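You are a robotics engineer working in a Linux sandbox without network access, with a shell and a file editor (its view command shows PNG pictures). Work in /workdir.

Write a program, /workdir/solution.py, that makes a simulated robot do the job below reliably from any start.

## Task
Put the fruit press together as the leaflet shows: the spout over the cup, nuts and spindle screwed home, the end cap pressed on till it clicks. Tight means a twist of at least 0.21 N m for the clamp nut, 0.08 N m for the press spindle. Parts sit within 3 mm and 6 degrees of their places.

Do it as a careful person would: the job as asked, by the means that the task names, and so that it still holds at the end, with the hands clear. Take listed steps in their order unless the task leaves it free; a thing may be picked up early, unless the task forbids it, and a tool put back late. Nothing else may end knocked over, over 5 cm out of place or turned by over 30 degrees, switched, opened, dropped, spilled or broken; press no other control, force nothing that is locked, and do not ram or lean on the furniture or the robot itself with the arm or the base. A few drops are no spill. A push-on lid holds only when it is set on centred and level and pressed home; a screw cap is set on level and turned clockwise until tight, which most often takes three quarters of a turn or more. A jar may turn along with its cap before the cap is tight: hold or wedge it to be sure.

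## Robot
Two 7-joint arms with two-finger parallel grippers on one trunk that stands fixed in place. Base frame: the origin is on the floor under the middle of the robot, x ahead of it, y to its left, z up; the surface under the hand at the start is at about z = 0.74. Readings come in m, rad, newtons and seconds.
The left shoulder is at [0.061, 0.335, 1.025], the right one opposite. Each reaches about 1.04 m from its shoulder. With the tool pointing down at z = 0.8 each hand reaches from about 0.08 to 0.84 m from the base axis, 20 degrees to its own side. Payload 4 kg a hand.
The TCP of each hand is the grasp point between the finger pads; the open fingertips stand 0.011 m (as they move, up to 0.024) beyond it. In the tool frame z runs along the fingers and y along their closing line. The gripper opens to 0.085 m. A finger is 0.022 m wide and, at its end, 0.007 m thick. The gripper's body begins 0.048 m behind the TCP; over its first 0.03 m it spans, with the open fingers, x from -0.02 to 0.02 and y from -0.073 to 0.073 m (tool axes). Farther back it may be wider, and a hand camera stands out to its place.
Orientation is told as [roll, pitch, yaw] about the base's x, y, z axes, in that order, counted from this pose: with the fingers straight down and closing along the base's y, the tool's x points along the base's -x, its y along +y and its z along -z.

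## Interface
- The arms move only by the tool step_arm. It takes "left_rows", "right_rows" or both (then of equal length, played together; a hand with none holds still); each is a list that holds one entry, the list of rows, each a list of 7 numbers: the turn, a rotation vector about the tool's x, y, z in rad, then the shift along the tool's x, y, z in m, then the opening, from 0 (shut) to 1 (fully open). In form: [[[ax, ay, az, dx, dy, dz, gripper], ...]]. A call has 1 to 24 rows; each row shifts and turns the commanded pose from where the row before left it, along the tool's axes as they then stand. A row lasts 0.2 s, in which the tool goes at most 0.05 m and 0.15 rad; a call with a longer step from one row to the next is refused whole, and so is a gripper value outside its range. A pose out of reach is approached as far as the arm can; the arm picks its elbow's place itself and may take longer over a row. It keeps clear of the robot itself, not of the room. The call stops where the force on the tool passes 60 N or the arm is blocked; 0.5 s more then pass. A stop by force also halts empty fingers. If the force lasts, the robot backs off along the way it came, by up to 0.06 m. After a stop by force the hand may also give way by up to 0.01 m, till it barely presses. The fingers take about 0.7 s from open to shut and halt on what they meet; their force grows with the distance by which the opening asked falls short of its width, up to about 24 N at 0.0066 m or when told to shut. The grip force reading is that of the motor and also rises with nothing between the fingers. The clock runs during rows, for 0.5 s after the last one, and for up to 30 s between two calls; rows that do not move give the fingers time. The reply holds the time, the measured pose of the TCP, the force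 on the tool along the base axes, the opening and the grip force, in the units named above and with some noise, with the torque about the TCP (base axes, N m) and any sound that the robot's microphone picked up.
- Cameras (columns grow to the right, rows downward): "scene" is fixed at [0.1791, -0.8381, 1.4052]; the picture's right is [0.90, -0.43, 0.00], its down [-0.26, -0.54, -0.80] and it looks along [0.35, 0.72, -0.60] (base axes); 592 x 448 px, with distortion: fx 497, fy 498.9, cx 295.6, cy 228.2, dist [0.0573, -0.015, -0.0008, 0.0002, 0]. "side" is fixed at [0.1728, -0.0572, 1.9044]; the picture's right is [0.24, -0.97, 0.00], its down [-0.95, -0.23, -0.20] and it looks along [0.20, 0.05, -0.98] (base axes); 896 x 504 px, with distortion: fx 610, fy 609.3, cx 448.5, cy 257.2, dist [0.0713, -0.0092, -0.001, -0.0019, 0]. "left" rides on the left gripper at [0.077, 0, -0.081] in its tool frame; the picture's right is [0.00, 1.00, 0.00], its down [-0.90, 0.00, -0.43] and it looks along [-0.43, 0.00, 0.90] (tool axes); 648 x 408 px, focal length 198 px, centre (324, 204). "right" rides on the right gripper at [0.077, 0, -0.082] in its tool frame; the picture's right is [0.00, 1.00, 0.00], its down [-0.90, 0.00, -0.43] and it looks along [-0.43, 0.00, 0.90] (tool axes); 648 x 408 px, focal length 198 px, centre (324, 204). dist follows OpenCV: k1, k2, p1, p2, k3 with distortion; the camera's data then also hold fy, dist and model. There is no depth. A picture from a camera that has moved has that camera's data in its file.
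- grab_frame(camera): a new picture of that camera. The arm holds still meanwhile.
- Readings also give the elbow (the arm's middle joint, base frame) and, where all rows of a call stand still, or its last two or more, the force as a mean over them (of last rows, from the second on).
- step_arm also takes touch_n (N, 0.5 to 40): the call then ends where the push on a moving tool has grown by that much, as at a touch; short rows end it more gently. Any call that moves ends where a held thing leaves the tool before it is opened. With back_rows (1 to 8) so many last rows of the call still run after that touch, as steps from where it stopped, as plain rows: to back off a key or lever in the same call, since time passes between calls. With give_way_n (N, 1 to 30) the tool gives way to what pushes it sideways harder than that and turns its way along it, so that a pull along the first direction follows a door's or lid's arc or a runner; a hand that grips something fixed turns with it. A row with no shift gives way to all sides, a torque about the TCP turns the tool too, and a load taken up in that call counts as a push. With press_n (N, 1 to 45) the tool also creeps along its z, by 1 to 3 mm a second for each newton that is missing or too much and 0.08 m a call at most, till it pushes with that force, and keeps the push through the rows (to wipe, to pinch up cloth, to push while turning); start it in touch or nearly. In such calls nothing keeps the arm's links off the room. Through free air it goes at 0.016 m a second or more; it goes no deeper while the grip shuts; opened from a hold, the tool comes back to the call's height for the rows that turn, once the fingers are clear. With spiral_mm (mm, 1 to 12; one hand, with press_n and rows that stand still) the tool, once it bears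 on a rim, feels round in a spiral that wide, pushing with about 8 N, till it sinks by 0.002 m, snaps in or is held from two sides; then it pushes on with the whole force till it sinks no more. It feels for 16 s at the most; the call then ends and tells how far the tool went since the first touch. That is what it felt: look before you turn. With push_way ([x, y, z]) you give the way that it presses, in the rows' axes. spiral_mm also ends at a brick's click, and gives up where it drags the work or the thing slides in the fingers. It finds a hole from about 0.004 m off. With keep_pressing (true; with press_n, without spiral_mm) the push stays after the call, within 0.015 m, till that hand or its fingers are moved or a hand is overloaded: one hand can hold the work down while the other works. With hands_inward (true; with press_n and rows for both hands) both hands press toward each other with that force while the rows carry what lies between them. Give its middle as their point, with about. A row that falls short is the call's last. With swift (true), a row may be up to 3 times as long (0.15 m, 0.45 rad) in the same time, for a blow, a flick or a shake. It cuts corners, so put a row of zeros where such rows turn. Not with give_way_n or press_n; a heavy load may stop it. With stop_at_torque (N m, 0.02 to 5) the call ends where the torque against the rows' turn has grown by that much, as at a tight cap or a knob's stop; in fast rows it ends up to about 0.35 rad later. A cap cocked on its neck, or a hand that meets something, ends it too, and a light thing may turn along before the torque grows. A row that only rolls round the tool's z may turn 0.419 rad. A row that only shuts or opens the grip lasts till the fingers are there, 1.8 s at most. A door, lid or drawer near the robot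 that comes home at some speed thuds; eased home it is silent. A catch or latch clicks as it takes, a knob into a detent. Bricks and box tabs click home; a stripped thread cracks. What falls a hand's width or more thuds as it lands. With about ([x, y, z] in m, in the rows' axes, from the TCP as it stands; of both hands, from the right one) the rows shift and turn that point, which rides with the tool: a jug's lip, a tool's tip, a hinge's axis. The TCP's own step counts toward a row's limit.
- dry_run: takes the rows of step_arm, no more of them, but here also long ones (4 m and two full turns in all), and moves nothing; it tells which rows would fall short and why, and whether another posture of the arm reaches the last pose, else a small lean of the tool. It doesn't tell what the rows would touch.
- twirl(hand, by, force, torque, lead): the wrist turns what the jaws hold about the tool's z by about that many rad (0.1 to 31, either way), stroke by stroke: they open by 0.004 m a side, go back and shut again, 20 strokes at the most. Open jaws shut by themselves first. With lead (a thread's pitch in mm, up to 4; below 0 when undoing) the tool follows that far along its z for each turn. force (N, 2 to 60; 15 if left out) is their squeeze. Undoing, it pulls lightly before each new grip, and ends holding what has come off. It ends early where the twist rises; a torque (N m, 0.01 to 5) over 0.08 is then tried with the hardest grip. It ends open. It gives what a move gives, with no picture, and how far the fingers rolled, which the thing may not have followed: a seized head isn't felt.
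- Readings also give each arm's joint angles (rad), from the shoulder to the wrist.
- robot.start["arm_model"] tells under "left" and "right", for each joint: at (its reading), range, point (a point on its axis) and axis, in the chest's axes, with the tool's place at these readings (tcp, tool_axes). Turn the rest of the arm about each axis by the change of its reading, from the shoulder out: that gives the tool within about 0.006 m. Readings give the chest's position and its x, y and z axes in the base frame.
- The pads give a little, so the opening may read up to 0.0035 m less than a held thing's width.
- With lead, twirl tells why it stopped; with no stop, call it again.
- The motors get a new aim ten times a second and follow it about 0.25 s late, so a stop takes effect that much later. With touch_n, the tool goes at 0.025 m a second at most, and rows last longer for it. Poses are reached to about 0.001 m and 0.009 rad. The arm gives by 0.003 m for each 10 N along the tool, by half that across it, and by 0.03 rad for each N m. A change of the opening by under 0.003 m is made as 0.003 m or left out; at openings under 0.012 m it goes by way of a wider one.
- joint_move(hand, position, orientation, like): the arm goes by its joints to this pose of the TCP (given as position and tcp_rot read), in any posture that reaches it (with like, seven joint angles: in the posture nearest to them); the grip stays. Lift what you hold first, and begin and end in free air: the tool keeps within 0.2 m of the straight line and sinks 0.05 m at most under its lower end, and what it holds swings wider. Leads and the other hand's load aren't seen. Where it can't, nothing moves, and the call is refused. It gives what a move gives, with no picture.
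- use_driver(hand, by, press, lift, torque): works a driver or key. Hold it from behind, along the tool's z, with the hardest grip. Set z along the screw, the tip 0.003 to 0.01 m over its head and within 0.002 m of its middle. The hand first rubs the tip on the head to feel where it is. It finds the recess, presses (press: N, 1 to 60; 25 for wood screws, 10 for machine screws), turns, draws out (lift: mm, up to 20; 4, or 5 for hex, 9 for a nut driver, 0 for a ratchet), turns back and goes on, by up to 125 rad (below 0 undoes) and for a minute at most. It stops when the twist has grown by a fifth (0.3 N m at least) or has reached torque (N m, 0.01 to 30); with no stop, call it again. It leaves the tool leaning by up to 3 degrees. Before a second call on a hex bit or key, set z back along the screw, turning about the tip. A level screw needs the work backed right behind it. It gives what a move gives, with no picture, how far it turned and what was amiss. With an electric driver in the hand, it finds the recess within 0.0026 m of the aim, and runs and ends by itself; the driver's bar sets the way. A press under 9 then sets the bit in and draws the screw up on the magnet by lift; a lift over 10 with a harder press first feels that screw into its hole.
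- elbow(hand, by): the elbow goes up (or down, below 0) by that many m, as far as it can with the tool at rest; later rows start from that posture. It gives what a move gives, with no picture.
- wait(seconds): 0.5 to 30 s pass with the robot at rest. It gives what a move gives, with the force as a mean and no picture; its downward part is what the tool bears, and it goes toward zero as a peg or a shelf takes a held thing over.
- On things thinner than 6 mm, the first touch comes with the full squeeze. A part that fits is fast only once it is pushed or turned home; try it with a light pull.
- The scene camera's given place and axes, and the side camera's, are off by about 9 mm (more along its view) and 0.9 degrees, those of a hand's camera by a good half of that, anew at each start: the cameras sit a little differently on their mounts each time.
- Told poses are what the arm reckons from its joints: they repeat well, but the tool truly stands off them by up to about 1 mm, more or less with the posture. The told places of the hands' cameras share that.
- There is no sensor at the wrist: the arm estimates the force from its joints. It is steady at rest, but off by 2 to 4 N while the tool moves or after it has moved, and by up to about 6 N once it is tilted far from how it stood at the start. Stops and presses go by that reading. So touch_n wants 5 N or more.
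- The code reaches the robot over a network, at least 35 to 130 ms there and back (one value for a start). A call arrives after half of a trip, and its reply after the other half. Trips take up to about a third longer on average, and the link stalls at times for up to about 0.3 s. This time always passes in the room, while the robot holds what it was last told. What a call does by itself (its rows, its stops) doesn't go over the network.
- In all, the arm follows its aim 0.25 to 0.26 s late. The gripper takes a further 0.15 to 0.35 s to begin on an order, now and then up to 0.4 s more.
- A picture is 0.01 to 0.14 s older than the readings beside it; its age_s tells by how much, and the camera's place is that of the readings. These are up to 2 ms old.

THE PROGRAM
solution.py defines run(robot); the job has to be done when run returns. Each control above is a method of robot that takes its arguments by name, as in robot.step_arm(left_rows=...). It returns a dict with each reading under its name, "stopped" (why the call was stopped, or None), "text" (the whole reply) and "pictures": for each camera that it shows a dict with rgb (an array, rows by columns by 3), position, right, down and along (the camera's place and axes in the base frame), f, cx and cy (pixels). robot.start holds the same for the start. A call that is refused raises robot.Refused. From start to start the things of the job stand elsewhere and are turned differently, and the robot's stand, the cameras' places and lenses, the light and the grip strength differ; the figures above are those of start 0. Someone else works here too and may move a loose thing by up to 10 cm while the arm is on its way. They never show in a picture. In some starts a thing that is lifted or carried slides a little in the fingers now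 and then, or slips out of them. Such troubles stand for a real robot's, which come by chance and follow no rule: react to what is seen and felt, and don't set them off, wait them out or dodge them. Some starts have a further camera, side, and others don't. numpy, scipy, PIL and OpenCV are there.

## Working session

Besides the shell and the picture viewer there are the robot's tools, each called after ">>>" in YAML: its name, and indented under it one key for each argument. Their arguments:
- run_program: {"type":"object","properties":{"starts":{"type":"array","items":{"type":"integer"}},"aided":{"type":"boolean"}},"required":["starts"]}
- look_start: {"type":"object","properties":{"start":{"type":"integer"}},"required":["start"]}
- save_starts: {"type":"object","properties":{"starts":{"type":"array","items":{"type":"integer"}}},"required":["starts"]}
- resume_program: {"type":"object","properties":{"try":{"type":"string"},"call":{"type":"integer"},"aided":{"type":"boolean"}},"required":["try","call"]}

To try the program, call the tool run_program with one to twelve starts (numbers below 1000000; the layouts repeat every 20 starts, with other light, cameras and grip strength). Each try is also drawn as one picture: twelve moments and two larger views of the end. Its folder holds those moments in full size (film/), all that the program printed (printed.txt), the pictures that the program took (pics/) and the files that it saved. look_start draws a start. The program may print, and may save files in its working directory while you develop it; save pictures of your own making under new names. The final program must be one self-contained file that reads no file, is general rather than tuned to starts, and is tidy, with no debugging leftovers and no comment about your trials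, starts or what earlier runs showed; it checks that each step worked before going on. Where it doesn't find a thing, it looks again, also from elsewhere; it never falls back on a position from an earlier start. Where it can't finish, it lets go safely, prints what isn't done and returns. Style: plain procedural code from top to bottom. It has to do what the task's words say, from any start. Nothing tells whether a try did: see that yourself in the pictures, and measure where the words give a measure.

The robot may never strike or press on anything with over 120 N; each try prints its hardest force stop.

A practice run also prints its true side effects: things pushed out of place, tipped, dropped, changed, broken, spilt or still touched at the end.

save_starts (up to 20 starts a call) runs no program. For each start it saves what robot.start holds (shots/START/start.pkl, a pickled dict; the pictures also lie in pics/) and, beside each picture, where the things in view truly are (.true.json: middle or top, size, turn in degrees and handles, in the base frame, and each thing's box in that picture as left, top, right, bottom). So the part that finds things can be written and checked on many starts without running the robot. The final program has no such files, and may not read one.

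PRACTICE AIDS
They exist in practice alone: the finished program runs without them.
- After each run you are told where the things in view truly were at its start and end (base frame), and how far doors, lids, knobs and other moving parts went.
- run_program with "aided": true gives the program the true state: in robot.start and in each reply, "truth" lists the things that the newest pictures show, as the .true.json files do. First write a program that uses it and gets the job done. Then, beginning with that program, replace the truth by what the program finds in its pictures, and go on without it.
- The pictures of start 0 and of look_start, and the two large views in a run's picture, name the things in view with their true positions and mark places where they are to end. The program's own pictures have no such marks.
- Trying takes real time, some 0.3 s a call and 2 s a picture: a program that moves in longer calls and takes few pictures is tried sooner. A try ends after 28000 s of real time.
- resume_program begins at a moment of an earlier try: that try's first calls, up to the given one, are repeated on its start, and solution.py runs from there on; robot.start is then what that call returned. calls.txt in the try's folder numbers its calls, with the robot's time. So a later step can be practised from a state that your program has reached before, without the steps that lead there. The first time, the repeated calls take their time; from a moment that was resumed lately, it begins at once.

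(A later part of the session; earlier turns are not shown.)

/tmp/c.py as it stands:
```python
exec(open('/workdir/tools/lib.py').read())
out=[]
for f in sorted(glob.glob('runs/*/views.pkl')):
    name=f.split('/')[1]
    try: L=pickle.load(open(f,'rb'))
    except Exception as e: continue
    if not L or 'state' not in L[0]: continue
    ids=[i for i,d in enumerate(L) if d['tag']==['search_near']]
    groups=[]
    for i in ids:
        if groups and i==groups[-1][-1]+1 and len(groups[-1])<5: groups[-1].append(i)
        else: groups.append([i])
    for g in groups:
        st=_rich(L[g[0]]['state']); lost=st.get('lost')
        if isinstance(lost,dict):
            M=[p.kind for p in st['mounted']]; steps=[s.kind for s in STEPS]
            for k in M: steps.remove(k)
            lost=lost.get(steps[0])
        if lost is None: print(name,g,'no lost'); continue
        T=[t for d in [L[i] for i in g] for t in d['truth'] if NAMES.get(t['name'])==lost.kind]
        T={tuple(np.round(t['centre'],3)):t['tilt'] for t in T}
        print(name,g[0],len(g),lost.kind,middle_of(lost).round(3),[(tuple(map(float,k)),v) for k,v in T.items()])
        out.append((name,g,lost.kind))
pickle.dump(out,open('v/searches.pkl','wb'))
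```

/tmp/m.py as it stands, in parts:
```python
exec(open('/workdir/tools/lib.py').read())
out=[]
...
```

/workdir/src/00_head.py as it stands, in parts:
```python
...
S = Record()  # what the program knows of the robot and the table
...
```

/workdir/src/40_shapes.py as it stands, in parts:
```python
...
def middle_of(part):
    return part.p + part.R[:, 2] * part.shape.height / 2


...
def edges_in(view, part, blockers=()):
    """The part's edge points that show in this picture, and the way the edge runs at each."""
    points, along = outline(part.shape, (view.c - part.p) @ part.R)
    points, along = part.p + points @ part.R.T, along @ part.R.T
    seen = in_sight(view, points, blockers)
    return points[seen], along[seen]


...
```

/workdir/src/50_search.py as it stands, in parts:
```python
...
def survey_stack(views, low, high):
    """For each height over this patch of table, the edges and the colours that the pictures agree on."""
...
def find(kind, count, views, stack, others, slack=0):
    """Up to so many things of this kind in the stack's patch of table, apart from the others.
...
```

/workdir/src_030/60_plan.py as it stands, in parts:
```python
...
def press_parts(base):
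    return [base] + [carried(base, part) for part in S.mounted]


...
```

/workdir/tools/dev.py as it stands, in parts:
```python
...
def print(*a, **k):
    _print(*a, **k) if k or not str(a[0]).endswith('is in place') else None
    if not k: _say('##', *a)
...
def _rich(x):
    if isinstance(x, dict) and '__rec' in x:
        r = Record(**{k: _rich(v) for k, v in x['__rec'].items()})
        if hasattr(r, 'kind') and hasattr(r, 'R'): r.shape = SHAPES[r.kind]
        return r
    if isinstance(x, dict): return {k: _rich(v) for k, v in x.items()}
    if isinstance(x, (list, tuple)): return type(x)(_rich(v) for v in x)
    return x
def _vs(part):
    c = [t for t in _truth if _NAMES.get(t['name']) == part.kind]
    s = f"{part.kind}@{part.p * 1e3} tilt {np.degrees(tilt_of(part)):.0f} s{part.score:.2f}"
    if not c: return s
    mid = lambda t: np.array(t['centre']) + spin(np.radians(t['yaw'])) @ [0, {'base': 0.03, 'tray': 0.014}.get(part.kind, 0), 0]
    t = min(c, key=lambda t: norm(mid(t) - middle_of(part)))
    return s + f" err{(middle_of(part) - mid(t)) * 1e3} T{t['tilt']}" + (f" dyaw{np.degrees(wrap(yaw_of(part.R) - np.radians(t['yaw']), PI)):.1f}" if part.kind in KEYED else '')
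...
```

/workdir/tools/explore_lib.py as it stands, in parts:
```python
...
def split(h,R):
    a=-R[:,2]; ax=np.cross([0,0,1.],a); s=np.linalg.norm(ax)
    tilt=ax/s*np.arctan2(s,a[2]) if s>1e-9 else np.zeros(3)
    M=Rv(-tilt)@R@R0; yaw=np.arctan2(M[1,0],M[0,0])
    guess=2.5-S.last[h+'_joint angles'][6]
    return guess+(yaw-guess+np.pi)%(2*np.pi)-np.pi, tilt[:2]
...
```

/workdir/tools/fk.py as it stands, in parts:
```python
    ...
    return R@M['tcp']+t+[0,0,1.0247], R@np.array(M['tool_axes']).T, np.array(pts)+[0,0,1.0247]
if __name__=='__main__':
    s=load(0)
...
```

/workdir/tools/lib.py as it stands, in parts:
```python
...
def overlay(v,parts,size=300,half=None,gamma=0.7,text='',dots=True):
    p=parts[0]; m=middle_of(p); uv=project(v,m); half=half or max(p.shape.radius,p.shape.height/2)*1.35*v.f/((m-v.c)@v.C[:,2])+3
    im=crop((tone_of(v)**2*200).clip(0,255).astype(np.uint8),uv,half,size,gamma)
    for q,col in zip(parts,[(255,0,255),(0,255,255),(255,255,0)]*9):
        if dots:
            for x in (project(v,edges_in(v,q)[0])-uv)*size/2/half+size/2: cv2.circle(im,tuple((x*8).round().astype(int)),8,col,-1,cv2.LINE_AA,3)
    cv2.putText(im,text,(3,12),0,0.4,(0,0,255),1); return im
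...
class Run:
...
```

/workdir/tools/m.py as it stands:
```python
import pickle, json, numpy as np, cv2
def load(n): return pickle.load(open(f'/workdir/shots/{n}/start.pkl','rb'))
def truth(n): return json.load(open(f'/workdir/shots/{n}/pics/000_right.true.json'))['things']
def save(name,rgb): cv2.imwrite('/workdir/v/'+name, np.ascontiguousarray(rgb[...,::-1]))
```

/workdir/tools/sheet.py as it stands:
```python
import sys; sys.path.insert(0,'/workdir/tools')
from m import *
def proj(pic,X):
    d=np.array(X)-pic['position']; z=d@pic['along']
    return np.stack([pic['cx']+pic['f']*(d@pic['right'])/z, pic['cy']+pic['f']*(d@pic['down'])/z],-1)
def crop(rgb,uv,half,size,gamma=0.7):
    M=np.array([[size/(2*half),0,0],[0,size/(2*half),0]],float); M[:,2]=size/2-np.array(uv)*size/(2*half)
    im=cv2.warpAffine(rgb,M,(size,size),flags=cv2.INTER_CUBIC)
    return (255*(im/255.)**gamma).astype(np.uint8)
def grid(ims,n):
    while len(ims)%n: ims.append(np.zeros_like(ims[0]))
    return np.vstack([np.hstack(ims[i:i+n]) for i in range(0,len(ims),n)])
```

```bash
cd /workdir && sed -i "s/if not L or 'state' not in L\[0\]: continue/if not L or 'state' not in L[0] or name[:3]<'022': continue/" /tmp/c.py && sed -i "s/^out=\[\]/out=[]; SHAPES['spare']=SHAPES['cap']/" /tmp/c.py && python /tmp/c.py 2>&1 | cut -c1-170
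```

```text
023_start27 4 5 washer [0.346 0.046 0.744] [((0.346, 0.046, 0.744), 0), ((0.528, -0.111, 0.744), 180)]
023_start27 13 5 washer [0.347 0.046 0.744] [((0.346, 0.046, 0.744), 0), ((0.528, -0.111, 0.744), 180)]
023_start27 22 5 washer [0.347 0.046 0.744] [((0.346, 0.046, 0.744), 0), ((0.528, -0.111, 0.744), 180)]
023_start27 31 5 washer [0.346 0.046 0.744] [((0.346, 0.046, 0.744), 0), ((0.528, -0.111, 0.744), 180)]
023_start27 40 5 washer [0.347 0.046 0.744] [((0.346, 0.046, 0.744), 0), ((0.528, -0.111, 0.744), 180)]
023_start27 49 5 washer [0.347 0.046 0.744] [((0.346, 0.046, 0.744), 0), ((0.528, -0.111, 0.744), 180)]
023_start27 58 5 washer [0.347 0.046 0.744] [((0.346, 0.046, 0.744), 0), ((0.528, -0.111, 0.744), 180)]
023_start27 67 5 washer [0.346 0.046 0.744] [((0.346, 0.046, 0.744), 0), ((0.528, -0.111, 0.744), 180)]
023_start27 76 5 washer [0.346 0.046 0.744] [((0.346, 0.046, 0.744), 0), ((0.528, -0.111, 0.744), 180)]
023_start27 85 5 washer [0.347 0.046 0.744] [((0.346, 0.046, 0.744), 0), ((0.528, -0.111, 0.744), 180)]
023_start27 94 5 washer [0.347 0.046 0.744] [((0.346, 0.046, 0.744), 0), ((0.528, -0.111, 0.744), 180)]
023_start27 103 5 washer [0.347 0.046 0.744] [((0.346, 0.046, 0.744), 0), ((0.528, -0.111, 0.744), 180)]
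023_start27 112 5 washer [0.347 0.046 0.744] [((0.346, 0.046, 0.744), 0), ((0.528, -0.111, 0.744), 180)]
024_start27 10 5 washer [ 0.492 -0.105  0.954] [((0.513, -0.068, 0.915), 0), ((0.528, -0.111, 0.744), 180)]
025_start35 123 5 nut [ 0.393 -0.014  0.75 ] [((0.57, -0.049, 0.936), 0), ((0.387, 0.054, 0.749), 0)]
025_start39 94 5 yoke [0.615 0.435 0.758] [((0.616, 0.436, 0.758), 0)]
026_start30 50 5 strainer [0.485 0.278 0.76 ] [((0.553, 0.281, 0.76), 0)]
026_start30 70 5 plunger [0.462 0.304 0.885] [((0.449, 0.325, 0.785), 0)]
026_start34 51 5 strainer [0.563 0.202 0.972] [((0.556, 0.258, 0.758), 13)]
026_start34 113 5 washer [ 0.491 -0.174  0.786] [((0.576, 0.011, 0.915), 0), ((0.491, -0.176, 0.754), 0)]
026_start38 27 5 cup [ 0.438 -0.342  0.821] [((0.442, -0.339, 0.768), 0)]
026_start38 114 5 washer [ 0.712 -0.222  0.92 ] [((0.709, -0.222, 0.744), 0), ((0.449, 0.133, 0.915), 0)]
026_start38 119 5 washer [ 0.712 -0.222  0.92 ] [((0.709, -0.222, 0.744), 0), ((0.449, 0.133, 0.915), 0)]
026_start38 124 5 washer [ 0.712 -0.222  0.92 ] [((0.709, -0.222, 0.744), 0), ((0.449, 0.133, 0.915), 0)]
026_start38 129 2 washer [ 0.712 -0.222  0.92 ] [((0.709, -0.222, 0.744), 0), ((0.449, 0.133, 0.915), 0)]
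027_start38 0 5 washer [ 0.712 -0.222  0.92 ] [((0.709, -0.222, 0.744), 0), ((0.449, 0.133, 0.915), 0)]
028_start56 53 5 strainer [0.305 0.251 0.866] [((0.273, 0.287, 0.76), 0)]
031_start0 124 5 washer [0.575 0.051 0.915] [((0.412, 0.05, 0.915), 0), ((0.543, 0.052, 0.915), 0)]
031_start0 175 5 cup [ 0.493 -0.042  0.773] [((0.556, -0.041, 0.773), 0)]
031_start0 184 5 cup [0.376 0.079 0.777] [((0.556, -0.041, 0.773), 0)]
031_start0 193 5 cup [0.469 0.146 0.778] [((0.556, -0.041, 0.773), 0)]
031_start0 224 5 cup [0.409 0.179 0.745] [((0.556, -0.041, 0.773), 0)]
031_start0 234 5 cup [0.562 0.177 0.773] [((0.556, -0.041, 0.773), 0)]
031_start0 243 5 cup [0.426 0.145 0.767] [((0.556, -0.041, 0.773), 0)]
031_start0 252 5 cup [0.582 0.131 0.781] [((0.556, -0.041, 0.773), 0)]
031_start0 261 5 cup [0.432 0.143 0.764] [((0.556, -0.041, 0.773), 0)]
031_start0 271 5 cup [0.542 0.137 0.767] [((0.556, -0.041, 0.773), 0)]
031_start0 280 5 cup [0.375 0.059 0.779] [((0.556, -0.041, 0.773), 0)]
031_start0 289 5 cup [0.487 0.133 0.778] [((0.556, -0.041, 0.773), 0)]
031_start0 298 5 cup [0.478 0.136 0.771] [((0.556, -0.041, 0.773), 0)]
031_start0 307 5 cup [0.603 0.053 0.779] [((0.556, -0.041, 0.773), 0)]
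031_start0 316 5 cup [0.473 0.129 0.78 ] [((0.556, -0.041, 0.773), 0)]
031_start138 104 5 washer [ 0.681 -0.194  0.978] [((0.717, -0.223, 0.744), 0), ((0.449, 0.132, 0.915), 0)]
031_start138 113 5 washer [ 0.539 -0.296  0.761] [((0.717, -0.223, 0.744), 0), ((0.449, 0.132, 0.915), 0)]
031_start138 122 5 washer [ 0.717 -0.223  0.744] [((0.717, -0.223, 0.744), 0), ((0.449, 0.132, 0.915), 0)]
031_start138 181 5 wheel [ 0.438 -0.135  0.797] [((0.437, -0.135, 0.756), 0)]
031_start138 199 5 cap [ 0.358 -0.262  0.759] [((0.285, -0.309, 0.759), 0)]
031_start17 126 5 washer [0.439 0.212 0.915] [((0.488, 0.056, 0.915), 0), ((0.446, 0.181, 0.915), 0)]
031_start17 186 5 cup [0.552 0.162 0.773] [((0.533, 0.222, 0.773), 0)]
031_start17 195 5 cup [ 0.412 -0.013  0.778] [((0.533, 0.222, 0.773), 0)]
031_start17 222 5 cup [0.468 0.085 0.758] [((0.533, 0.222, 0.773), 0)]
031_start17 231 5 cup [ 0.53  -0.019  0.774] [((0.533, 0.222, 0.773), 0)]
031_start17 240 5 cup [0.428 0.116 0.779] [((0.533, 0.222, 0.773), 0)]
031_start17 249 5 cup [ 0.388 -0.019  0.768] [((0.533, 0.222, 0.773), 0)]
031_start17 258 5 cup [0.515 0.019 0.744] [((0.533, 0.222, 0.773), 0)]
031_start17 267 5 cup [0.411 0.018 0.769] [((0.533, 0.222, 0.773), 0)]
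031_start17 277 5 cup [0.399 0.195 0.776] [((0.533, 0.222, 0.773), 0)]
031_start17 286 5 cup [0.391 0.318 0.774] [((0.533, 0.222, 0.773), 0)]
031_start17 295 5 cup [0.525 0.269 0.779] [((0.533, 0.222, 0.773), 0)]
031_start17 304 5 cup [0.504 0.275 0.779] [((0.533, 0.222, 0.773), 0)]
031_start17 313 5 cup [0.391 0.099 0.777] [((0.533, 0.222, 0.773), 0)]
031_start17 323 5 cup [0.492 0.262 0.777] [((0.533, 0.222, 0.773), 0)]
031_start4 77 5 sleeve [ 0.494 -0.037  0.861] [((0.376, 0.035, 0.865), 0), ((0.494, -0.035, 0.757), 104)]
031_start4 86 5 sleeve [ 0.375 -0.081  0.747] [((0.376, 0.035, 0.865), 0), ((0.494, -0.035, 0.757), 104)]
031_start4 95 5 sleeve [ 0.521 -0.037  0.76 ] [((0.376, 0.035, 0.865), 0), ((0.494, -0.035, 0.757), 104)]
031_start4 104 5 sleeve [0.62  0.141 0.77 ] [((0.376, 0.035, 0.865), 0), ((0.494, -0.035, 0.757), 104)]
031_start4 113 5 sleeve [0.595 0.276 0.744] [((0.376, 0.035, 0.865), 0), ((0.494, -0.035, 0.757), 104)]
031_start4 122 5 sleeve [0.424 0.276 0.746] [((0.376, 0.035, 0.865), 0), ((0.494, -0.035, 0.757), 104)]
031_start4 131 5 sleeve [0.595 0.275 0.744] [((0.376, 0.035, 0.865), 0), ((0.494, -0.035, 0.757), 104)]
031_start4 140 5 sleeve [0.423 0.276 0.744] [((0.376, 0.035, 0.865), 0), ((0.494, -0.035, 0.757), 104)]
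031_start4 149 5 sleeve [0.595 0.276 0.743] [((0.376, 0.035, 0.865), 0), ((0.494, -0.035, 0.757), 104)]
031_start4 158 5 sleeve [0.595 0.276 0.744] [((0.376, 0.035, 0.865), 0), ((0.494, -0.035, 0.757), 104)]
031_start4 167 5 sleeve [0.447 0.276 0.742] [((0.376, 0.035, 0.865), 0), ((0.494, -0.035, 0.757), 104)]
031_start4 176 5 sleeve [0.595 0.276 0.744] [((0.376, 0.035, 0.865), 0), ((0.494, -0.035, 0.757), 104)]
031_start6 130 5 washer [0.523 0.017 0.915] [((0.517, 0.181, 0.915), 0), ((0.52, 0.099, 0.915), 0)]
031_start6 183 5 cap [ 0.484 -0.184  0.759] [((0.484, -0.184, 0.759), 0)]
031_start6 202 5 cup [0.427 0.096 0.773] [((0.435, 0.17, 0.773), 0)]
031_start6 212 5 cup [ 0.542 -0.029  0.766] [((0.435, 0.17, 0.773), 0)]
031_start6 221 5 cup [ 0.443 -0.03   0.764] [((0.435, 0.17, 0.773), 0)]
031_start6 230 5 cup [0.602 0.029 0.776] [((0.435, 0.17, 0.773), 0)]
031_start6 239 5 cup [ 0.736 -0.135  0.764] [((0.435, 0.17, 0.773), 0)]
031_start6 271 5 cup [0.466 0.223 0.773] [((0.435, 0.17, 0.773), 0)]
031_start6 280 5 cup [0.599 0.064 0.779] [((0.435, 0.17, 0.773), 0)]
031_start6 290 5 cup [ 0.484 -0.026  0.78 ] [((0.435, 0.17, 0.773), 0)]
031_start6 299 5 cup [0.605 0.068 0.766] [((0.435, 0.17, 0.773), 0)]
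031_start6 309 5 cup [ 0.444 -0.03   0.764] [((0.435, 0.17, 0.773), 0)]
031_start6 318 5 cup [0.602 0.072 0.779] [((0.435, 0.17, 0.773), 0)]
031_start6 327 5 cup [ 0.743 -0.097  0.765] [((0.435, 0.17, 0.773), 0)]
031_start6 359 5 cup [ 0.431 -0.03   0.764] [((0.435, 0.17, 0.773), 0)]
```

```bash
cd /workdir && cat > /tmp/d.py <<'E'
exec(open('/workdir/tools/lib.py').read())
def setup(name,i):
    R=Run(name); V=[R[k] for k in range(i,i+5)]
    n=int(name.split('start')[1])%20
    sts=sorted(glob.glob(f'runs/{name}/state_*.pkl')); st=_rich(pickle.load(open(sts[0],'rb')))
    S.table_top,S.leaflet,S.behind_leaflet=st.table_top,st.leaflet,st.behind_leaflet
    return V
if __name__=='__main__':
  ims=[]
  for name,i,kind in [('031_start4',77,'sleeve'),('031_start4',104,'sleeve'),('031_start0',175,'cup'),('031_start17',186,'cup')]:
    V=setup(name,i); place=middle_of(S.lost[kind]); st=survey_stack(V,place[:2]-0.18,place[:2]+0.18)
    for v in V: v.blockers=press_parts(S.base)
    F=find(kind,1,V,st,S.loose+[S.base]); print(name,[_vs(p) for p in F],[len(edges_in(v,F[0])[0]) for v in V])
    ims+=[overlay(v,F,260,half=60) for v in V]
  save('a.png',grid(ims,5))
E
time python /tmp/d.py
```

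```text
031_start4 ['sleeve@[374.049 -49.458 746.122] tilt 90 s0.36 err[-120.123  -44.458  -10.878] T104'] [86, 67, 84, 94, 26]
031_start4 ['sleeve@[595.169 244.466 745.09 ] tilt 90 s0.35 err[101.295 309.466 -11.91 ] T104'] [94, 25, 31, 83, 84]
031_start0 ['cup@[393.962  78.604 773.17 ] tilt 77 s0.39 err[-179.606  119.71     4.089] T0'] [0, 0, 0, 46, 72]
031_start17 ['cup@[411.468 -31.34  779.529] tilt 96 s0.60 err[-121.469 -235.448    4.558] T0'] [102, 0, 0, 0, 129]
real	0m17.895s
user	0m17.793s
sys	0m0.272s
```

View /workdir/v/a.png

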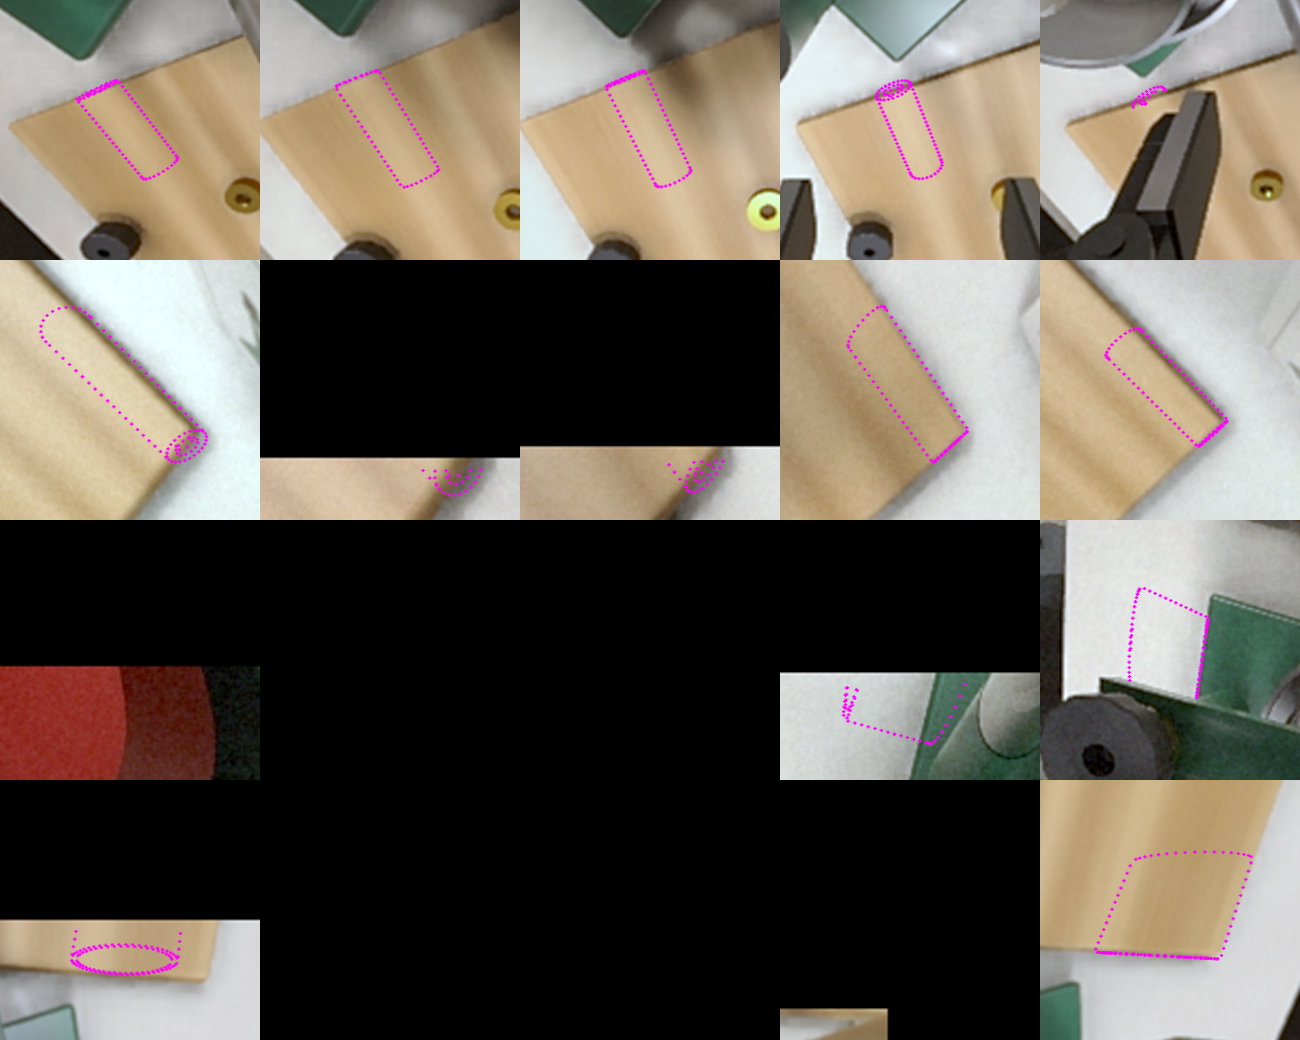

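```bash
cd /workdir && cat tools/l.sh tools/lab.py; cat src/30_calibrate.py | head -40; cat src/60_plan.py
```

```text
#!/bin/bash
cd /workdir; tools/b.sh $2; cat tools/lab.py >> solution.py; echo "_LAB = $1" >> solution.py


# ---- drop lab
class _Done(Exception): pass
_act, _rng = [None], np.random.default_rng(1)
_line_up, _set_down, _choose = line_up, set_down, choose_move
def _dropped(hand):
    S.lost[S.held.kind], S.held = carried(measured(hand), S.held), None
    S.troubled = True
def _tip_out(hand, lean_for):
    pts = obstacles(); opts = []
    for room, spot in free_spots(0.04, pts)[:8]:
        for yaw in np.arange(12) * PI / 6:
            for sign in (1, -1):
                at = pose(spot + 0.02 * UP, yaw); at = unwound(hand, pose_from(at.p, at.R @ turn([0, sign * lean_for, 0]), yaw))
                tilt = tilt_of(carried(at, S.held)); at = at_height(at, safe_height(hand, at, pts, 0.003))
                c = strain(hand, at, 0.06) + 100 * (at.p[2] - spot[2]) - 10 * tilt - 50 * room
                if c < np.inf: opts.append((c, at))
    best = next(o for o in sorted(opts, key=lambda o: o[0]) if in_reach(hand, shifted(o[1], 0.06 * UP), o[1]))
    travel(hand, best[1]); _say('LAB release', _vs(carried(measured(hand), S.held))); set_jaw(hand, S.grip.width + 0.015); _dropped(hand)
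def line_up(hand, goal):
    a = _act[0]
    if a is None: return _line_up(hand, goal)
    _say('LAB in hand', _vs(carried(check_hold(hand), S.held)), '->', a)
    if a in ('side', 'over', 'over2'):
        _tip_out(hand, 1.25)
        if a != 'side': _act[0] = 'over2'; raise Trouble('lab side')
    elif a == 'fall':
        at = S.aim[hand]; top = at_height(at, at.p[2] + 0.09); go(hand, top)
        way = unit((np.array([0.45, -0.2 if at.p[1] < 0.1 else 0.35, 0]) - at.p) * [1, 1, 0])
        play(hand, [shifted(top, way * 0.01)]); S.jaw[hand] = min(0.085, S.grip.width + 0.03)
        play(hand, [shifted(top, way * (0.01 + 0.03 * k) + UP * 0.015 * k) for k in range(1, 5)]); _dropped(hand)
    elif a == 'end':
        S.troubled = True
    else:
        at = pose(S.base.p + S.base.R @ np.array(a) * MM, goal.at.yaw); travel(hand, viewpoint(hand, at, obstacles())); set_jaw(hand, S.grip.width + 0.015); _dropped(hand)
    raise _Done
def choose_move(part, step):
    if _act[0] != 'over2' or tilt_of(part) < 1.2: return _choose(part, step)
    pts = obstacles(part); ms = [Record(hand=h, part=part, grip=g, at=tool_for(h, part, g.held), opening=g.width + 0.02) for g in grips_for(part, False) for h in SIDE if abs(abs(g.pitch) - PI / 2) < 0.01 and g.style[3:5] == (0, 0)]
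    m = min(ms, key=lambda m: strain(m.hand, m.at, 0.06) + crowding(m.at, [m.opening], pts)); m.goal = Record(seat=None, at=m.at); use(m.hand); return m
def set_down(hand, goal):
    if _act[0] != 'over2' or abs(S.grip.pitch) < 1.5: return _set_down(hand, goal)
    _tip_out(hand, 1.2); raise _Done
def _lab():
    for kind, a in _LAB:
        same = sorted((p for p in S.loose if p.kind == kind), key=tilt_of)
        for p in same[0 if astray(kind) else 1:]:
            if not (astray(kind) and norm(p.p - S.lost[kind].p) < 0.02): p.kind = 'spare'
        step = next(s for s in STEPS if s.kind == kind); _act[0] = a; _say('## LAB', kind, a)
        try:
            globals()['steps_left'] = lambda: [step]; persist(attempt, 7); _say('## LAB FAILED', kind, a)
        except _Done:
            pass
def build(): _lab()


# ---------------------------------------------------------------- calibration

def from_above(view):
    """The picture as a camera in the same place would take it looking straight down, x down and y to the right."""
    middle = np.round(PLAN_FOCUS * 0.4 * view.C[:2, 2]) - PLAN_SIZE / 2
    slopes = (np.stack(np.mgrid[:PLAN_SIZE, :PLAN_SIZE], -1) + middle) / PLAN_FOCUS
    points = view.c + 0.3 * np.dstack([slopes, -np.ones(slopes.shape[:2])])
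    pixels = project(view, points).astype(np.float32)
    return Record(tone=cv2.remap(tone_of(view), pixels, None, cv2.INTER_CUBIC), valid=shown(view, points),
                  pixels=pixels, slopes=slopes)


def features(view):
    plan = from_above(view)
    grey = (plan.tone.mean(2) ** 2 * 190).clip(0, 255).astype(np.uint8)
    sift = cv2.SIFT_create(1500, contrastThreshold=0.02, enable_precise_upscale=True)
    keys, codes = sift.detectAndCompute(grey, cv2.erode(plan.valid.astype(np.uint8), np.ones((9, 9))))
    return sample(plan.pixels, np.array([[key.pt for key in keys] + [(0, 0)]]))[0, :-1], codes


def matches(views):
    found, pairs = [features(view) for view in views], []
    for i, j in zip(*np.triu_indices(len(views), 1)):
        if norm(views[i].c - views[j].c) > 0.04 and min(len(found[i][0]), len(found[j][0])) > 5:
            good = [a for a, b in cv2.BFMatcher().knnMatch(found[i][1], found[j][1], k=2)
                    if a.distance < 0.7 * b.distance]
            if len(good) > 5:
                pairs.append((views[i], views[j], found[i][0][[a.queryIdx for a in good]],
                              found[j][0][[a.trainIdx for a in good]]))
    return pairs


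def ray_misses(a, b, in_a, in_b):
    """By how many pixels the rays of matched features miss each other."""
    stride = unit(b.c - a.c)
    across_a, across_b = np.cross(stride, rays(a, in_a)), np.cross(stride, rays(b, in_b))
    return a.f * np.sum(across_a * rays(b, in_b), 1) / np.hypot(norm(across_a), norm(across_b))



# ---------------------------------------------------------------- keeping clear

def press_parts(base):
    return [base] + [carried(base, part) for part in S.mounted]


def obstacles(*ignored):
    """The highest known point over each small cell of the table."""
    things = S.boards + S.fixtures + S.loose + [part for part in press_parts(S.base) if part.kind not in ignored]
    points = np.vstack([skin_of(thing) for thing in things if thing not in ignored] + [S.leaflet] + S.bumps)
    points = points[np.argsort(-points[:, 2])]
    return points[np.unique(np.round(points[:, :2] / 0.003) @ [10000, 1], return_index=True)[1]]


def rise_needed(at, boxes, points):
    """How far these boxes, borne by a tool at this pose, must rise to be above everything; below 0 if they are."""
    corners = at.p + corners_of(boxes).reshape(-1, 3) @ at.R.T
    rise = (floor_under(corners) - corners[:, 2]).max()
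    low, high = corners.min(0) + (rise + 1e-4) * UP, corners.max(0) + UP
    local = (points[np.all((points > low) & (points < high), 1)] - at.p) @ at.R
    upward = np.where(abs(at.R[2]) < 1e-6, 1e-6, at.R[2])
    for box in boxes:
        ends = (local - box[:, None]) / upward
        enter, leave = ends.min(0).max(1), ends.max(0).min(1)
        rise = leave[leave > enter].max(initial=rise)
    return rise


def room_beside(at, widths, points):
    """The gap, up to 12 mm, that the hand keeps to all sides on its way down to this pose; None if it hits."""
    boxes, room = np.vstack([hand_boxes(width) for width in widths]), None
    for gap in np.array([0, 1.5, 3, 5, 8, 12]) * MM:
        raised = shifted(at, UP * gap * np.sin(norm(at.lean)))
        if rise_needed(raised, boxes + gap * np.array([[-1, -1, 0], [1, 1, 0]]), points) > 0:
            break
        room = gap
    return room


def safe_height(hand, at, points, gap=0.012):
    """The least height at which the hand, in this attitude, and what it holds clear everything by the gap."""
    boxes = np.vstack([hand_boxes(S.jaw[hand]), hand_boxes(jaw_width(hand))[:2]])
    if S.held:
        skin = skin_of(S.held)
        boxes = np.vstack([boxes, [[skin.min(0), skin.max(0)]]])
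    return at.p[2] + rise_needed(at, boxes + gap * np.array([[-1], [1]]), points)


def path_over(hand, corners, points):
    """A low path by way of these poses over all that is in the way, which rises and sinks straight at its ends."""
    start, goal = corners[0], corners[-1]
    path = [start] + [at for a, b in zip(corners, corners[1:]) for at in line(a, b, 0.025)]
    heights = np.array([safe_height(hand, at, points) for at in path])
    if max(norm((at.p - start.p)[:2]) for at in corners) > 0.12:
        # A loose thing may have been moved since it was seen, so pass over the tallest one wherever it may be.
        tallest = max([middle_of(part)[2] + part.shape.height / 2 - S.table for part in S.loose], default=0)
        heights = np.maximum(heights, [safe_height(hand, at, points[:0]) + tallest - BOARD_THICKNESS for at in path])
    if not S.held:
        heights = np.maximum(heights, [at.p[2] for at in path])
    heights = np.max([heights, np.append(heights[1:], goal.p[2]), np.append(start.p[2], heights[:-1])], 0)
    heights = np.minimum(np.maximum.accumulate(heights), np.maximum.accumulate(heights[::-1])[::-1])
    return [at_height(at, height) for at, height in zip(path, heights)]


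def travel(hand, goal):
    """Go to this pose: straight, or round in front of the leaflet where the shelf leaves no room to pass over it."""
    def room(path):
        return min(headroom(hand, at) for at in path)

    start, points = S.aim[hand], obstacles()
    path = path_over(hand, [start, goal], points)
    if room(path) < HEADROOM:
        front = S.leaflet[:, 0].min() - 0.03
        corners = [pose([min(at.p[0], front), *at.p[1:]], at.yaw, at.lean) for at in (start, goal)]
        path = max(path, path_over(hand, [start, *corners, goal], points), key=room)
    if room(path) < min(HEADROOM, headroom(hand, start)) - 0.015:
        raise Trouble(f"the {hand} arm has no room under the shelf")
    go(hand, *path, goal)


def wrist_offset(hand, at):
    return at.p - WRIST_TO_TCP * at.R[:, 2] - SHOULDER[hand]


def forearm_way(hand, at):
    """The direction from the elbow to the wrist at this pose, with the elbow up."""
    offset = wrist_offset(hand, at)
    along = unit(offset)
    cosine = np.clip((norm(offset) ** 2 + FOREARM ** 2 - UPPER_ARM ** 2) / (2 * norm(offset) * FOREARM), -1, 1)
    return along * cosine - unit(UP - along * along[2]) * np.sqrt(1 - cosine ** 2)


def headroom(hand, at):
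    """How far the forearm's axis is from the wall shelf at this pose."""
    forearm = at.p - WRIST_TO_TCP * at.R[:, 2] - np.linspace(0, FOREARM, 12)[:, None] * forearm_way(hand, at)
    edge = [S.leaflet[:, 0].mean() + 0.01, S.table + SHELF_HEIGHT]
    return norm((edge - forearm[:, ::2]).clip(0)).min()


def wrist_angles(hand, at):
    """The bend of the wrist and the angle of the last joint at this pose."""
    offset, forearm = wrist_offset(hand, at), forearm_way(hand, at) @ turn(at.lean)
    outward = np.arctan2(offset[1], offset[0])
    outward += wrap(np.arctan2(forearm[1], forearm[0]) - outward, PI)
    return np.arccos(-forearm[2]), outward + SIDE[hand] * PI - at.yaw


def unwound(hand, at):
    """The same pose with its yaw counted so that the last joint is in its range."""
    twist = wrist_angles(hand, at)[1]
    return pose(at.p, at.yaw + twist - wrap(twist), at.lean)


def easy_yaw(hand, point):
    """The yaw at which the last joint is in the middle of its range, with the hand upright at this point."""
    return wrist_angles(hand, pose(point, 0))[1]


def nearer_hand(point):
    """The hand that gets over this point more easily."""
    return min(SIDE, key=lambda hand: abs(norm(wrist_offset(hand, pose(point, 0))) - 0.45))


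def strain(hand, at, above):
    """A cost for how awkward this pose is for the arm, which also has to get so far above it."""
    nearest, farthest = sorted(norm(wrist_offset(hand, shifted(at, UP * height))) for height in (0, above))
    bend, twist = wrist_angles(hand, at)
    if nearest < LEAST_REACH or farthest > MOST_REACH or bend > 1.9 or abs(twist) > 2.8:
        return np.inf
    tried = sum(cost for by, other, cost in S.failed
                if by == hand and norm(at.p - other.p) < 0.03 and norm(at.R - other.R).max() < 0.5)
    return (6 * norm(at.lean) ** 2 + 0.1 * twist ** 2 + 4 * max(0, 0.4 - bend) + tried
            + 30 * max(0, farthest - MOST_REACH + 0.045) + 30 * max(0, LEAST_REACH + 0.07 - nearest))


def viewpoint(hand, wanted, points):
    """The nearest pose to the one wanted that is clear of everything and well in reach."""
    for _ in range(40):
        at = at_height(wanted, max(wanted.p[2], safe_height(hand, wanted, points, 0.014)))
        offset = wrist_offset(hand, at)
        excess = norm(offset) - np.clip(norm(offset), LEAST_REACH + 0.03, MOST_REACH - 0.015)
        if headroom(hand, at) < HEADROOM:
            wanted = shifted(wanted, [-0.01, 0, 0])
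        elif abs(excess) > MM:
            wanted = shifted(wanted, -np.clip(excess, -0.02, 0.02) * unit(offset * [1, 1, 0]))
        else:
            break
    return at


# ---------------------------------------------------------------- choosing a grip

# In millimetres: the grip's distance from the axis, its height, how far the fingertips go past it, the width there.
# Further grips only serve to get a thing out of a tight place.
GRIPS = {
    "cup": [(0, 30, 14, 51)],
    "tray": [(54, 22, 7.5, 4)],
    "basket": [(39.8, 48, 10, 4.5)],
    "strainer": [(0, 14, 4, 14)],
    "plunger": [(0, 58, 10, 26)],
    "sleeve": [(0, 45, 8, 22)],
    "yoke": [(0, 8, 6, 34)],
    "washer": [(0, 4, 2.7, 24)],
    "nut": [(0, 12.5, 7.5, 31)],
    "spindle": [(0, 43, 6, 28), (0, 19, 6, 12), (0, 64, 6, 11)],
    "wheel": [(0, 6, 4, 55)],
    "cap": [(0, 8, 4, 18)],
}


def tool_for(hand, part, held):
    """The tool pose at which a part, lying so in the tool's frame, is at this place in the room."""
    axes = part.R @ held.R.T
    return unwound(hand, pose_from(part.p - axes @ held.p, axes, 0))


def grip_on(kind, number, wall, roll, pitch, shallow=0, aside=0):
    """A way to hold a part: turned about its axis by roll and tipped about the closing line by pitch."""
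    radius, height, depth, width = np.array(GRIPS[kind][number]) * MM
    tool = Record(R=spin(roll) @ turn([0, pitch, 0]) @ TOOL_DOWN)
    tool.p = spin(roll) @ [0, wall * radius, height] + tool.R @ [aside, 0, depth - shallow - tip_reach(width)]
    cost = 4 * shallow / depth + 8 * (shallow >= depth) + (abs(aside) / 0.006) ** 0.5 + abs(pitch) + 3 * number
    return Record(held=relative(tool, part_at(kind, [0, 0, 0], np.eye(3))), roll=roll, pitch=pitch, width=width,
                  number=number, style=(number, wall, pitch, shallow, aside, roll * (kind in KEYED)), cost=cost)


def grips_for(part, cramped):
    """All grips worth weighing; in a cramped place also slanting ones.

    A part that leans far is taken with the closing line level."""
    kind, hinge, tilt = part.kind, lean_of(part.R[:, 2]) @ part.R, tilt_of(part)
    first = 0 if kind in KEYED else np.arctan2(hinge[1], hinge[0]) - PI / 2
    stride = 12 if kind == "yoke" or np.sin(tilt) > 0.43 else 2 if cramped or tilt > 2 else 1
    for number, (radius, _, depth, _) in enumerate(GRIPS[kind][:None if on_side(part) else 1]):
        for wall, roll in itertools.product((1, -1) if radius else (1,), first + np.arange(0, 24, stride) * PI / 12):
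            if kind == "tray" and (wall * np.cos(roll) < -0.75 or abs(wrap(roll, PI / 3)) > 0.01):
                continue  # the spout, or one of the lugs inside the wall, is there
            if cramped or tilt > 2 or (tilt > 0.3 and abs(np.sin(roll - first)) < 0.01):
                ways = itertools.product(np.arange(-11, 12) * PI / 12, (0, 2, 4, 6), (0, -4, 4, -7, 7))
            elif kind == "yoke":
                ways = itertools.product((0, -0.3, 0.3), (0, 4), (0, -25, 25))
            else:
                ways = [(0, 0, 0), (0, 2, 0), (0, 6, 0), *itertools.product((-0.3, 0.3), (0, 3), (0,))]
            across = part.R[2] @ heading(roll)
            for pitch, shallow, aside in ways:
                downward = across * np.sin(pitch) + part.R[2, 2] * np.cos(pitch)
                if downward > 0.6 and shallow < depth + 1.5 * abs(np.sin(pitch)):
                    yield grip_on(kind, number, wall, roll, pitch, shallow * MM, aside * MM)


def cheapest(options, finish):
    """The best of these options; finish() adds the costs that are slow to work out, given what would be too much."""
    best = Record(cost=np.inf)
    for option in sorted(options, key=lambda option: option.cost):
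        if option.cost >= best.cost:
            break
        option.cost += finish(option, best.cost - option.cost)
        best = option if option.cost < best.cost else best
    return best


def crowding(at, widths, points):
    room = room_beside(at, widths, points)
    return np.inf if room is None else 6 / (room / MM + 1.5) - 6 / 13.5


def placings(goal, grip):
    """The ways in which a part in this grip may be turned at this goal, and by how much it is tipped in each.

    On the table a part may be let go tipped, if it falls back on its foot from there."""
    part, kind = goal.part, goal.part.kind
    if kind in KEYED and goal.seat:
        return [(part_at(kind, part.p, part.R @ spin(yaw)), 0) for yaw in ((0, PI) if kind == "yoke" else (0,))]
    most = 0 if goal.seat or kind in KEYED or on_side(part) else 0.62 * part.shape.topples_at
    stride, ways = 12 if on_side(part) else 1 if goal.seat else 2, []
    for tip in {0, np.clip(grip.pitch, -most, most)}:
        tipped = turn([0, -tip, 0]) @ spin(-grip.roll * (kind not in KEYED))
        foot = part.p - UP * (part.shape.skin @ tipped[2]).min()
        ways += [(part_at(kind, foot, part.R @ spin(k * PI / 12) @ tipped), abs(tip)) for k in range(0, 24, stride)]
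    return ways


def best_place(hand, grip, goals, points):
    """The best of these goals for a part in this grip, and the tool's pose there."""
    def finish(option, limit):
        drop = 0
        if not option.seat:
            drop = max(0, rise_needed(option.at, hand_boxes(grip.width), points[:0]) + 0.0005)
            option.at = shifted(option.at, UP * drop)
            if drop > 0.006 or room_at(skin_of(carried(option.at, grip.held))[::9], points).min() < 0.006:
                return np.inf
        return 600 * drop + crowding(option.at, [grip.width + 0.012], points)

    options = []
    for goal in goals:
        for place, tip in placings(goal, grip):
            at = tool_for(hand, place, grip.held)
            options.append(Record(seat=goal.seat, part=goal.part, at=at, above=goal.above,
                                  cost=goal.cost + 1.5 * tip + strain(hand, at, goal.above)))
    return cheapest(options, finish)


def room_at(spots, points):
    """How far each spot is from any thing, from a board's edge and from the rim of the table's known part."""
    hull = cv2.convexHull(np.vstack([footprint(thing) for thing in S.boards + [S.base]]))
    rims = [board.p + board.shape.points * MM @ board.R.T for board in S.boards]
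    taken = cKDTree(np.vstack(rims + [skin_of(S.base), points[points[:, 2] > floor_under(points) + 0.003]])[:, :2])
    return np.minimum(taken.query(spots[:, :2])[0], [cv2.pointPolygonTest(hull, spot, True) for spot in spots[:, :2]])


def free_spots(radius, points):
    """Well spread level places among the things on the table, each with the room that it leaves round this radius."""
    spots = np.mgrid[[slice(low, high, 0.015) for low, high in TABLE_PATCH.T] + [slice(0, 1)]].reshape(3, -1).T
    spots[:, 2] = floor_under(spots)
    rooms, chosen = np.minimum(room_at(spots, points) - radius, 0.04), []
    for n in np.argsort(-rooms, kind="stable")[:np.sum(rooms > min(0.008, 0.04 - radius))]:
        if all(norm(spots[n] - spot) > 0.05 for _, spot in chosen):
            chosen.append((rooms[n], spots[n]))
    return chosen


def stopovers(part, giver, takers, points):
    """Goals on the table where one hand can leave the part for another: upright, or else lying a handier way."""
    def ease(hand, spot):
        return strain(hand, pose(spot + 0.05 * UP, easy_yaw(hand, spot + 0.05 * UP)), 0.06)

    upright, lying = [], []
    for room, spot in free_spots(max(part.shape.radius, part.shape.height / 2), points):
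        taker = min(takers, key=lambda hand: ease(hand, spot))
        cost = 8 + 60 * (0.04 - room) + 3 * norm(spot - part.p) + ease(giver, spot) + ease(taker, spot)
        if part.kind != "spindle" and tilt_of(part) < 2.3:
            upright.append(Record(part=part_at(part.kind, spot, np.eye(3)), seat=None, above=0.04, cost=cost))
        if tilt_of(part) > 1.2:
            axis = spin(-SIDE[taker] * 0.9) @ unit((SHOULDER[taker] - spot) * [1, 1, 0])
            axes = np.stack([-UP, np.cross(UP, axis), axis], 1)
            place = part_at(part.kind, spot - axis * part.shape.height / 2 + UP * part.shape.radius, axes)
            lying.append(Record(part=place, seat=None, above=0.04, cost=cost + 12))
    return [goal for goals in (upright, lying) for goal in sorted(goals, key=lambda goal: goal.cost)[:6]]


def plan_move(part, seats):
    """Choose the hand, the grip and the goal for this part: one of the seats, or else a stopover on the table."""
    def finish(move, limit):
        grip, hand = move.grip, move.hand
        slanted = part.kind == "spindle" or (part.kind in ("sleeve", "yoke") and tilt_of(part) < 0.1
                                             and abs(grip.pitch) < 0.35)
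        goals = seats + spots[hand] if grip.number == 0 and (grip.pitch == 0 or slanted) else spots[hand]
        known = places.get((hand, grip.style))
        least = known.cost if known else min([goal.cost for goal in goals], default=np.inf)
        if least >= limit:
            return np.inf
        crowd, move.opening = min((crowding(move.at, [grip.width, grip.width + extra], points) + (0.021 - extra) * 100,
                                   grip.width + extra) for extra in (0.021, 0.011))
        if crowd + least >= limit:
            return np.inf
        move.goal = places[hand, grip.style] = known or best_place(hand, grip, goals, points)
        return crowd + move.goal.cost

    points, plain = obstacles(part, "basket"), grip_on(part.kind, 0, 1, 0, 0)
    takers = [hand for hand in SIDE if best_place(hand, plain, seats, points).cost < np.inf]
    spots, places = {hand: stopovers(part, hand, takers or SIDE, points) for hand in SIDE}, {}
    ways = [part]
    if part.kind in ("sleeve", "washer"):
        ways = [way for way in (part, end_for_end(part)) if tilt_of(way) < 2]
    for cramped in (False, True):
        moves = [Record(hand=hand, part=way, grip=grip, at=tool_for(hand, way, grip.held))
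                 for way in ways for grip in grips_for(way, cramped) for hand in SIDE]
        for move in moves:
            move.cost = move.grip.cost + strain(move.hand, move.at, 0.06)
        best = cheapest(moves, finish)
        if best.cost < np.inf:
            break
    return best
```

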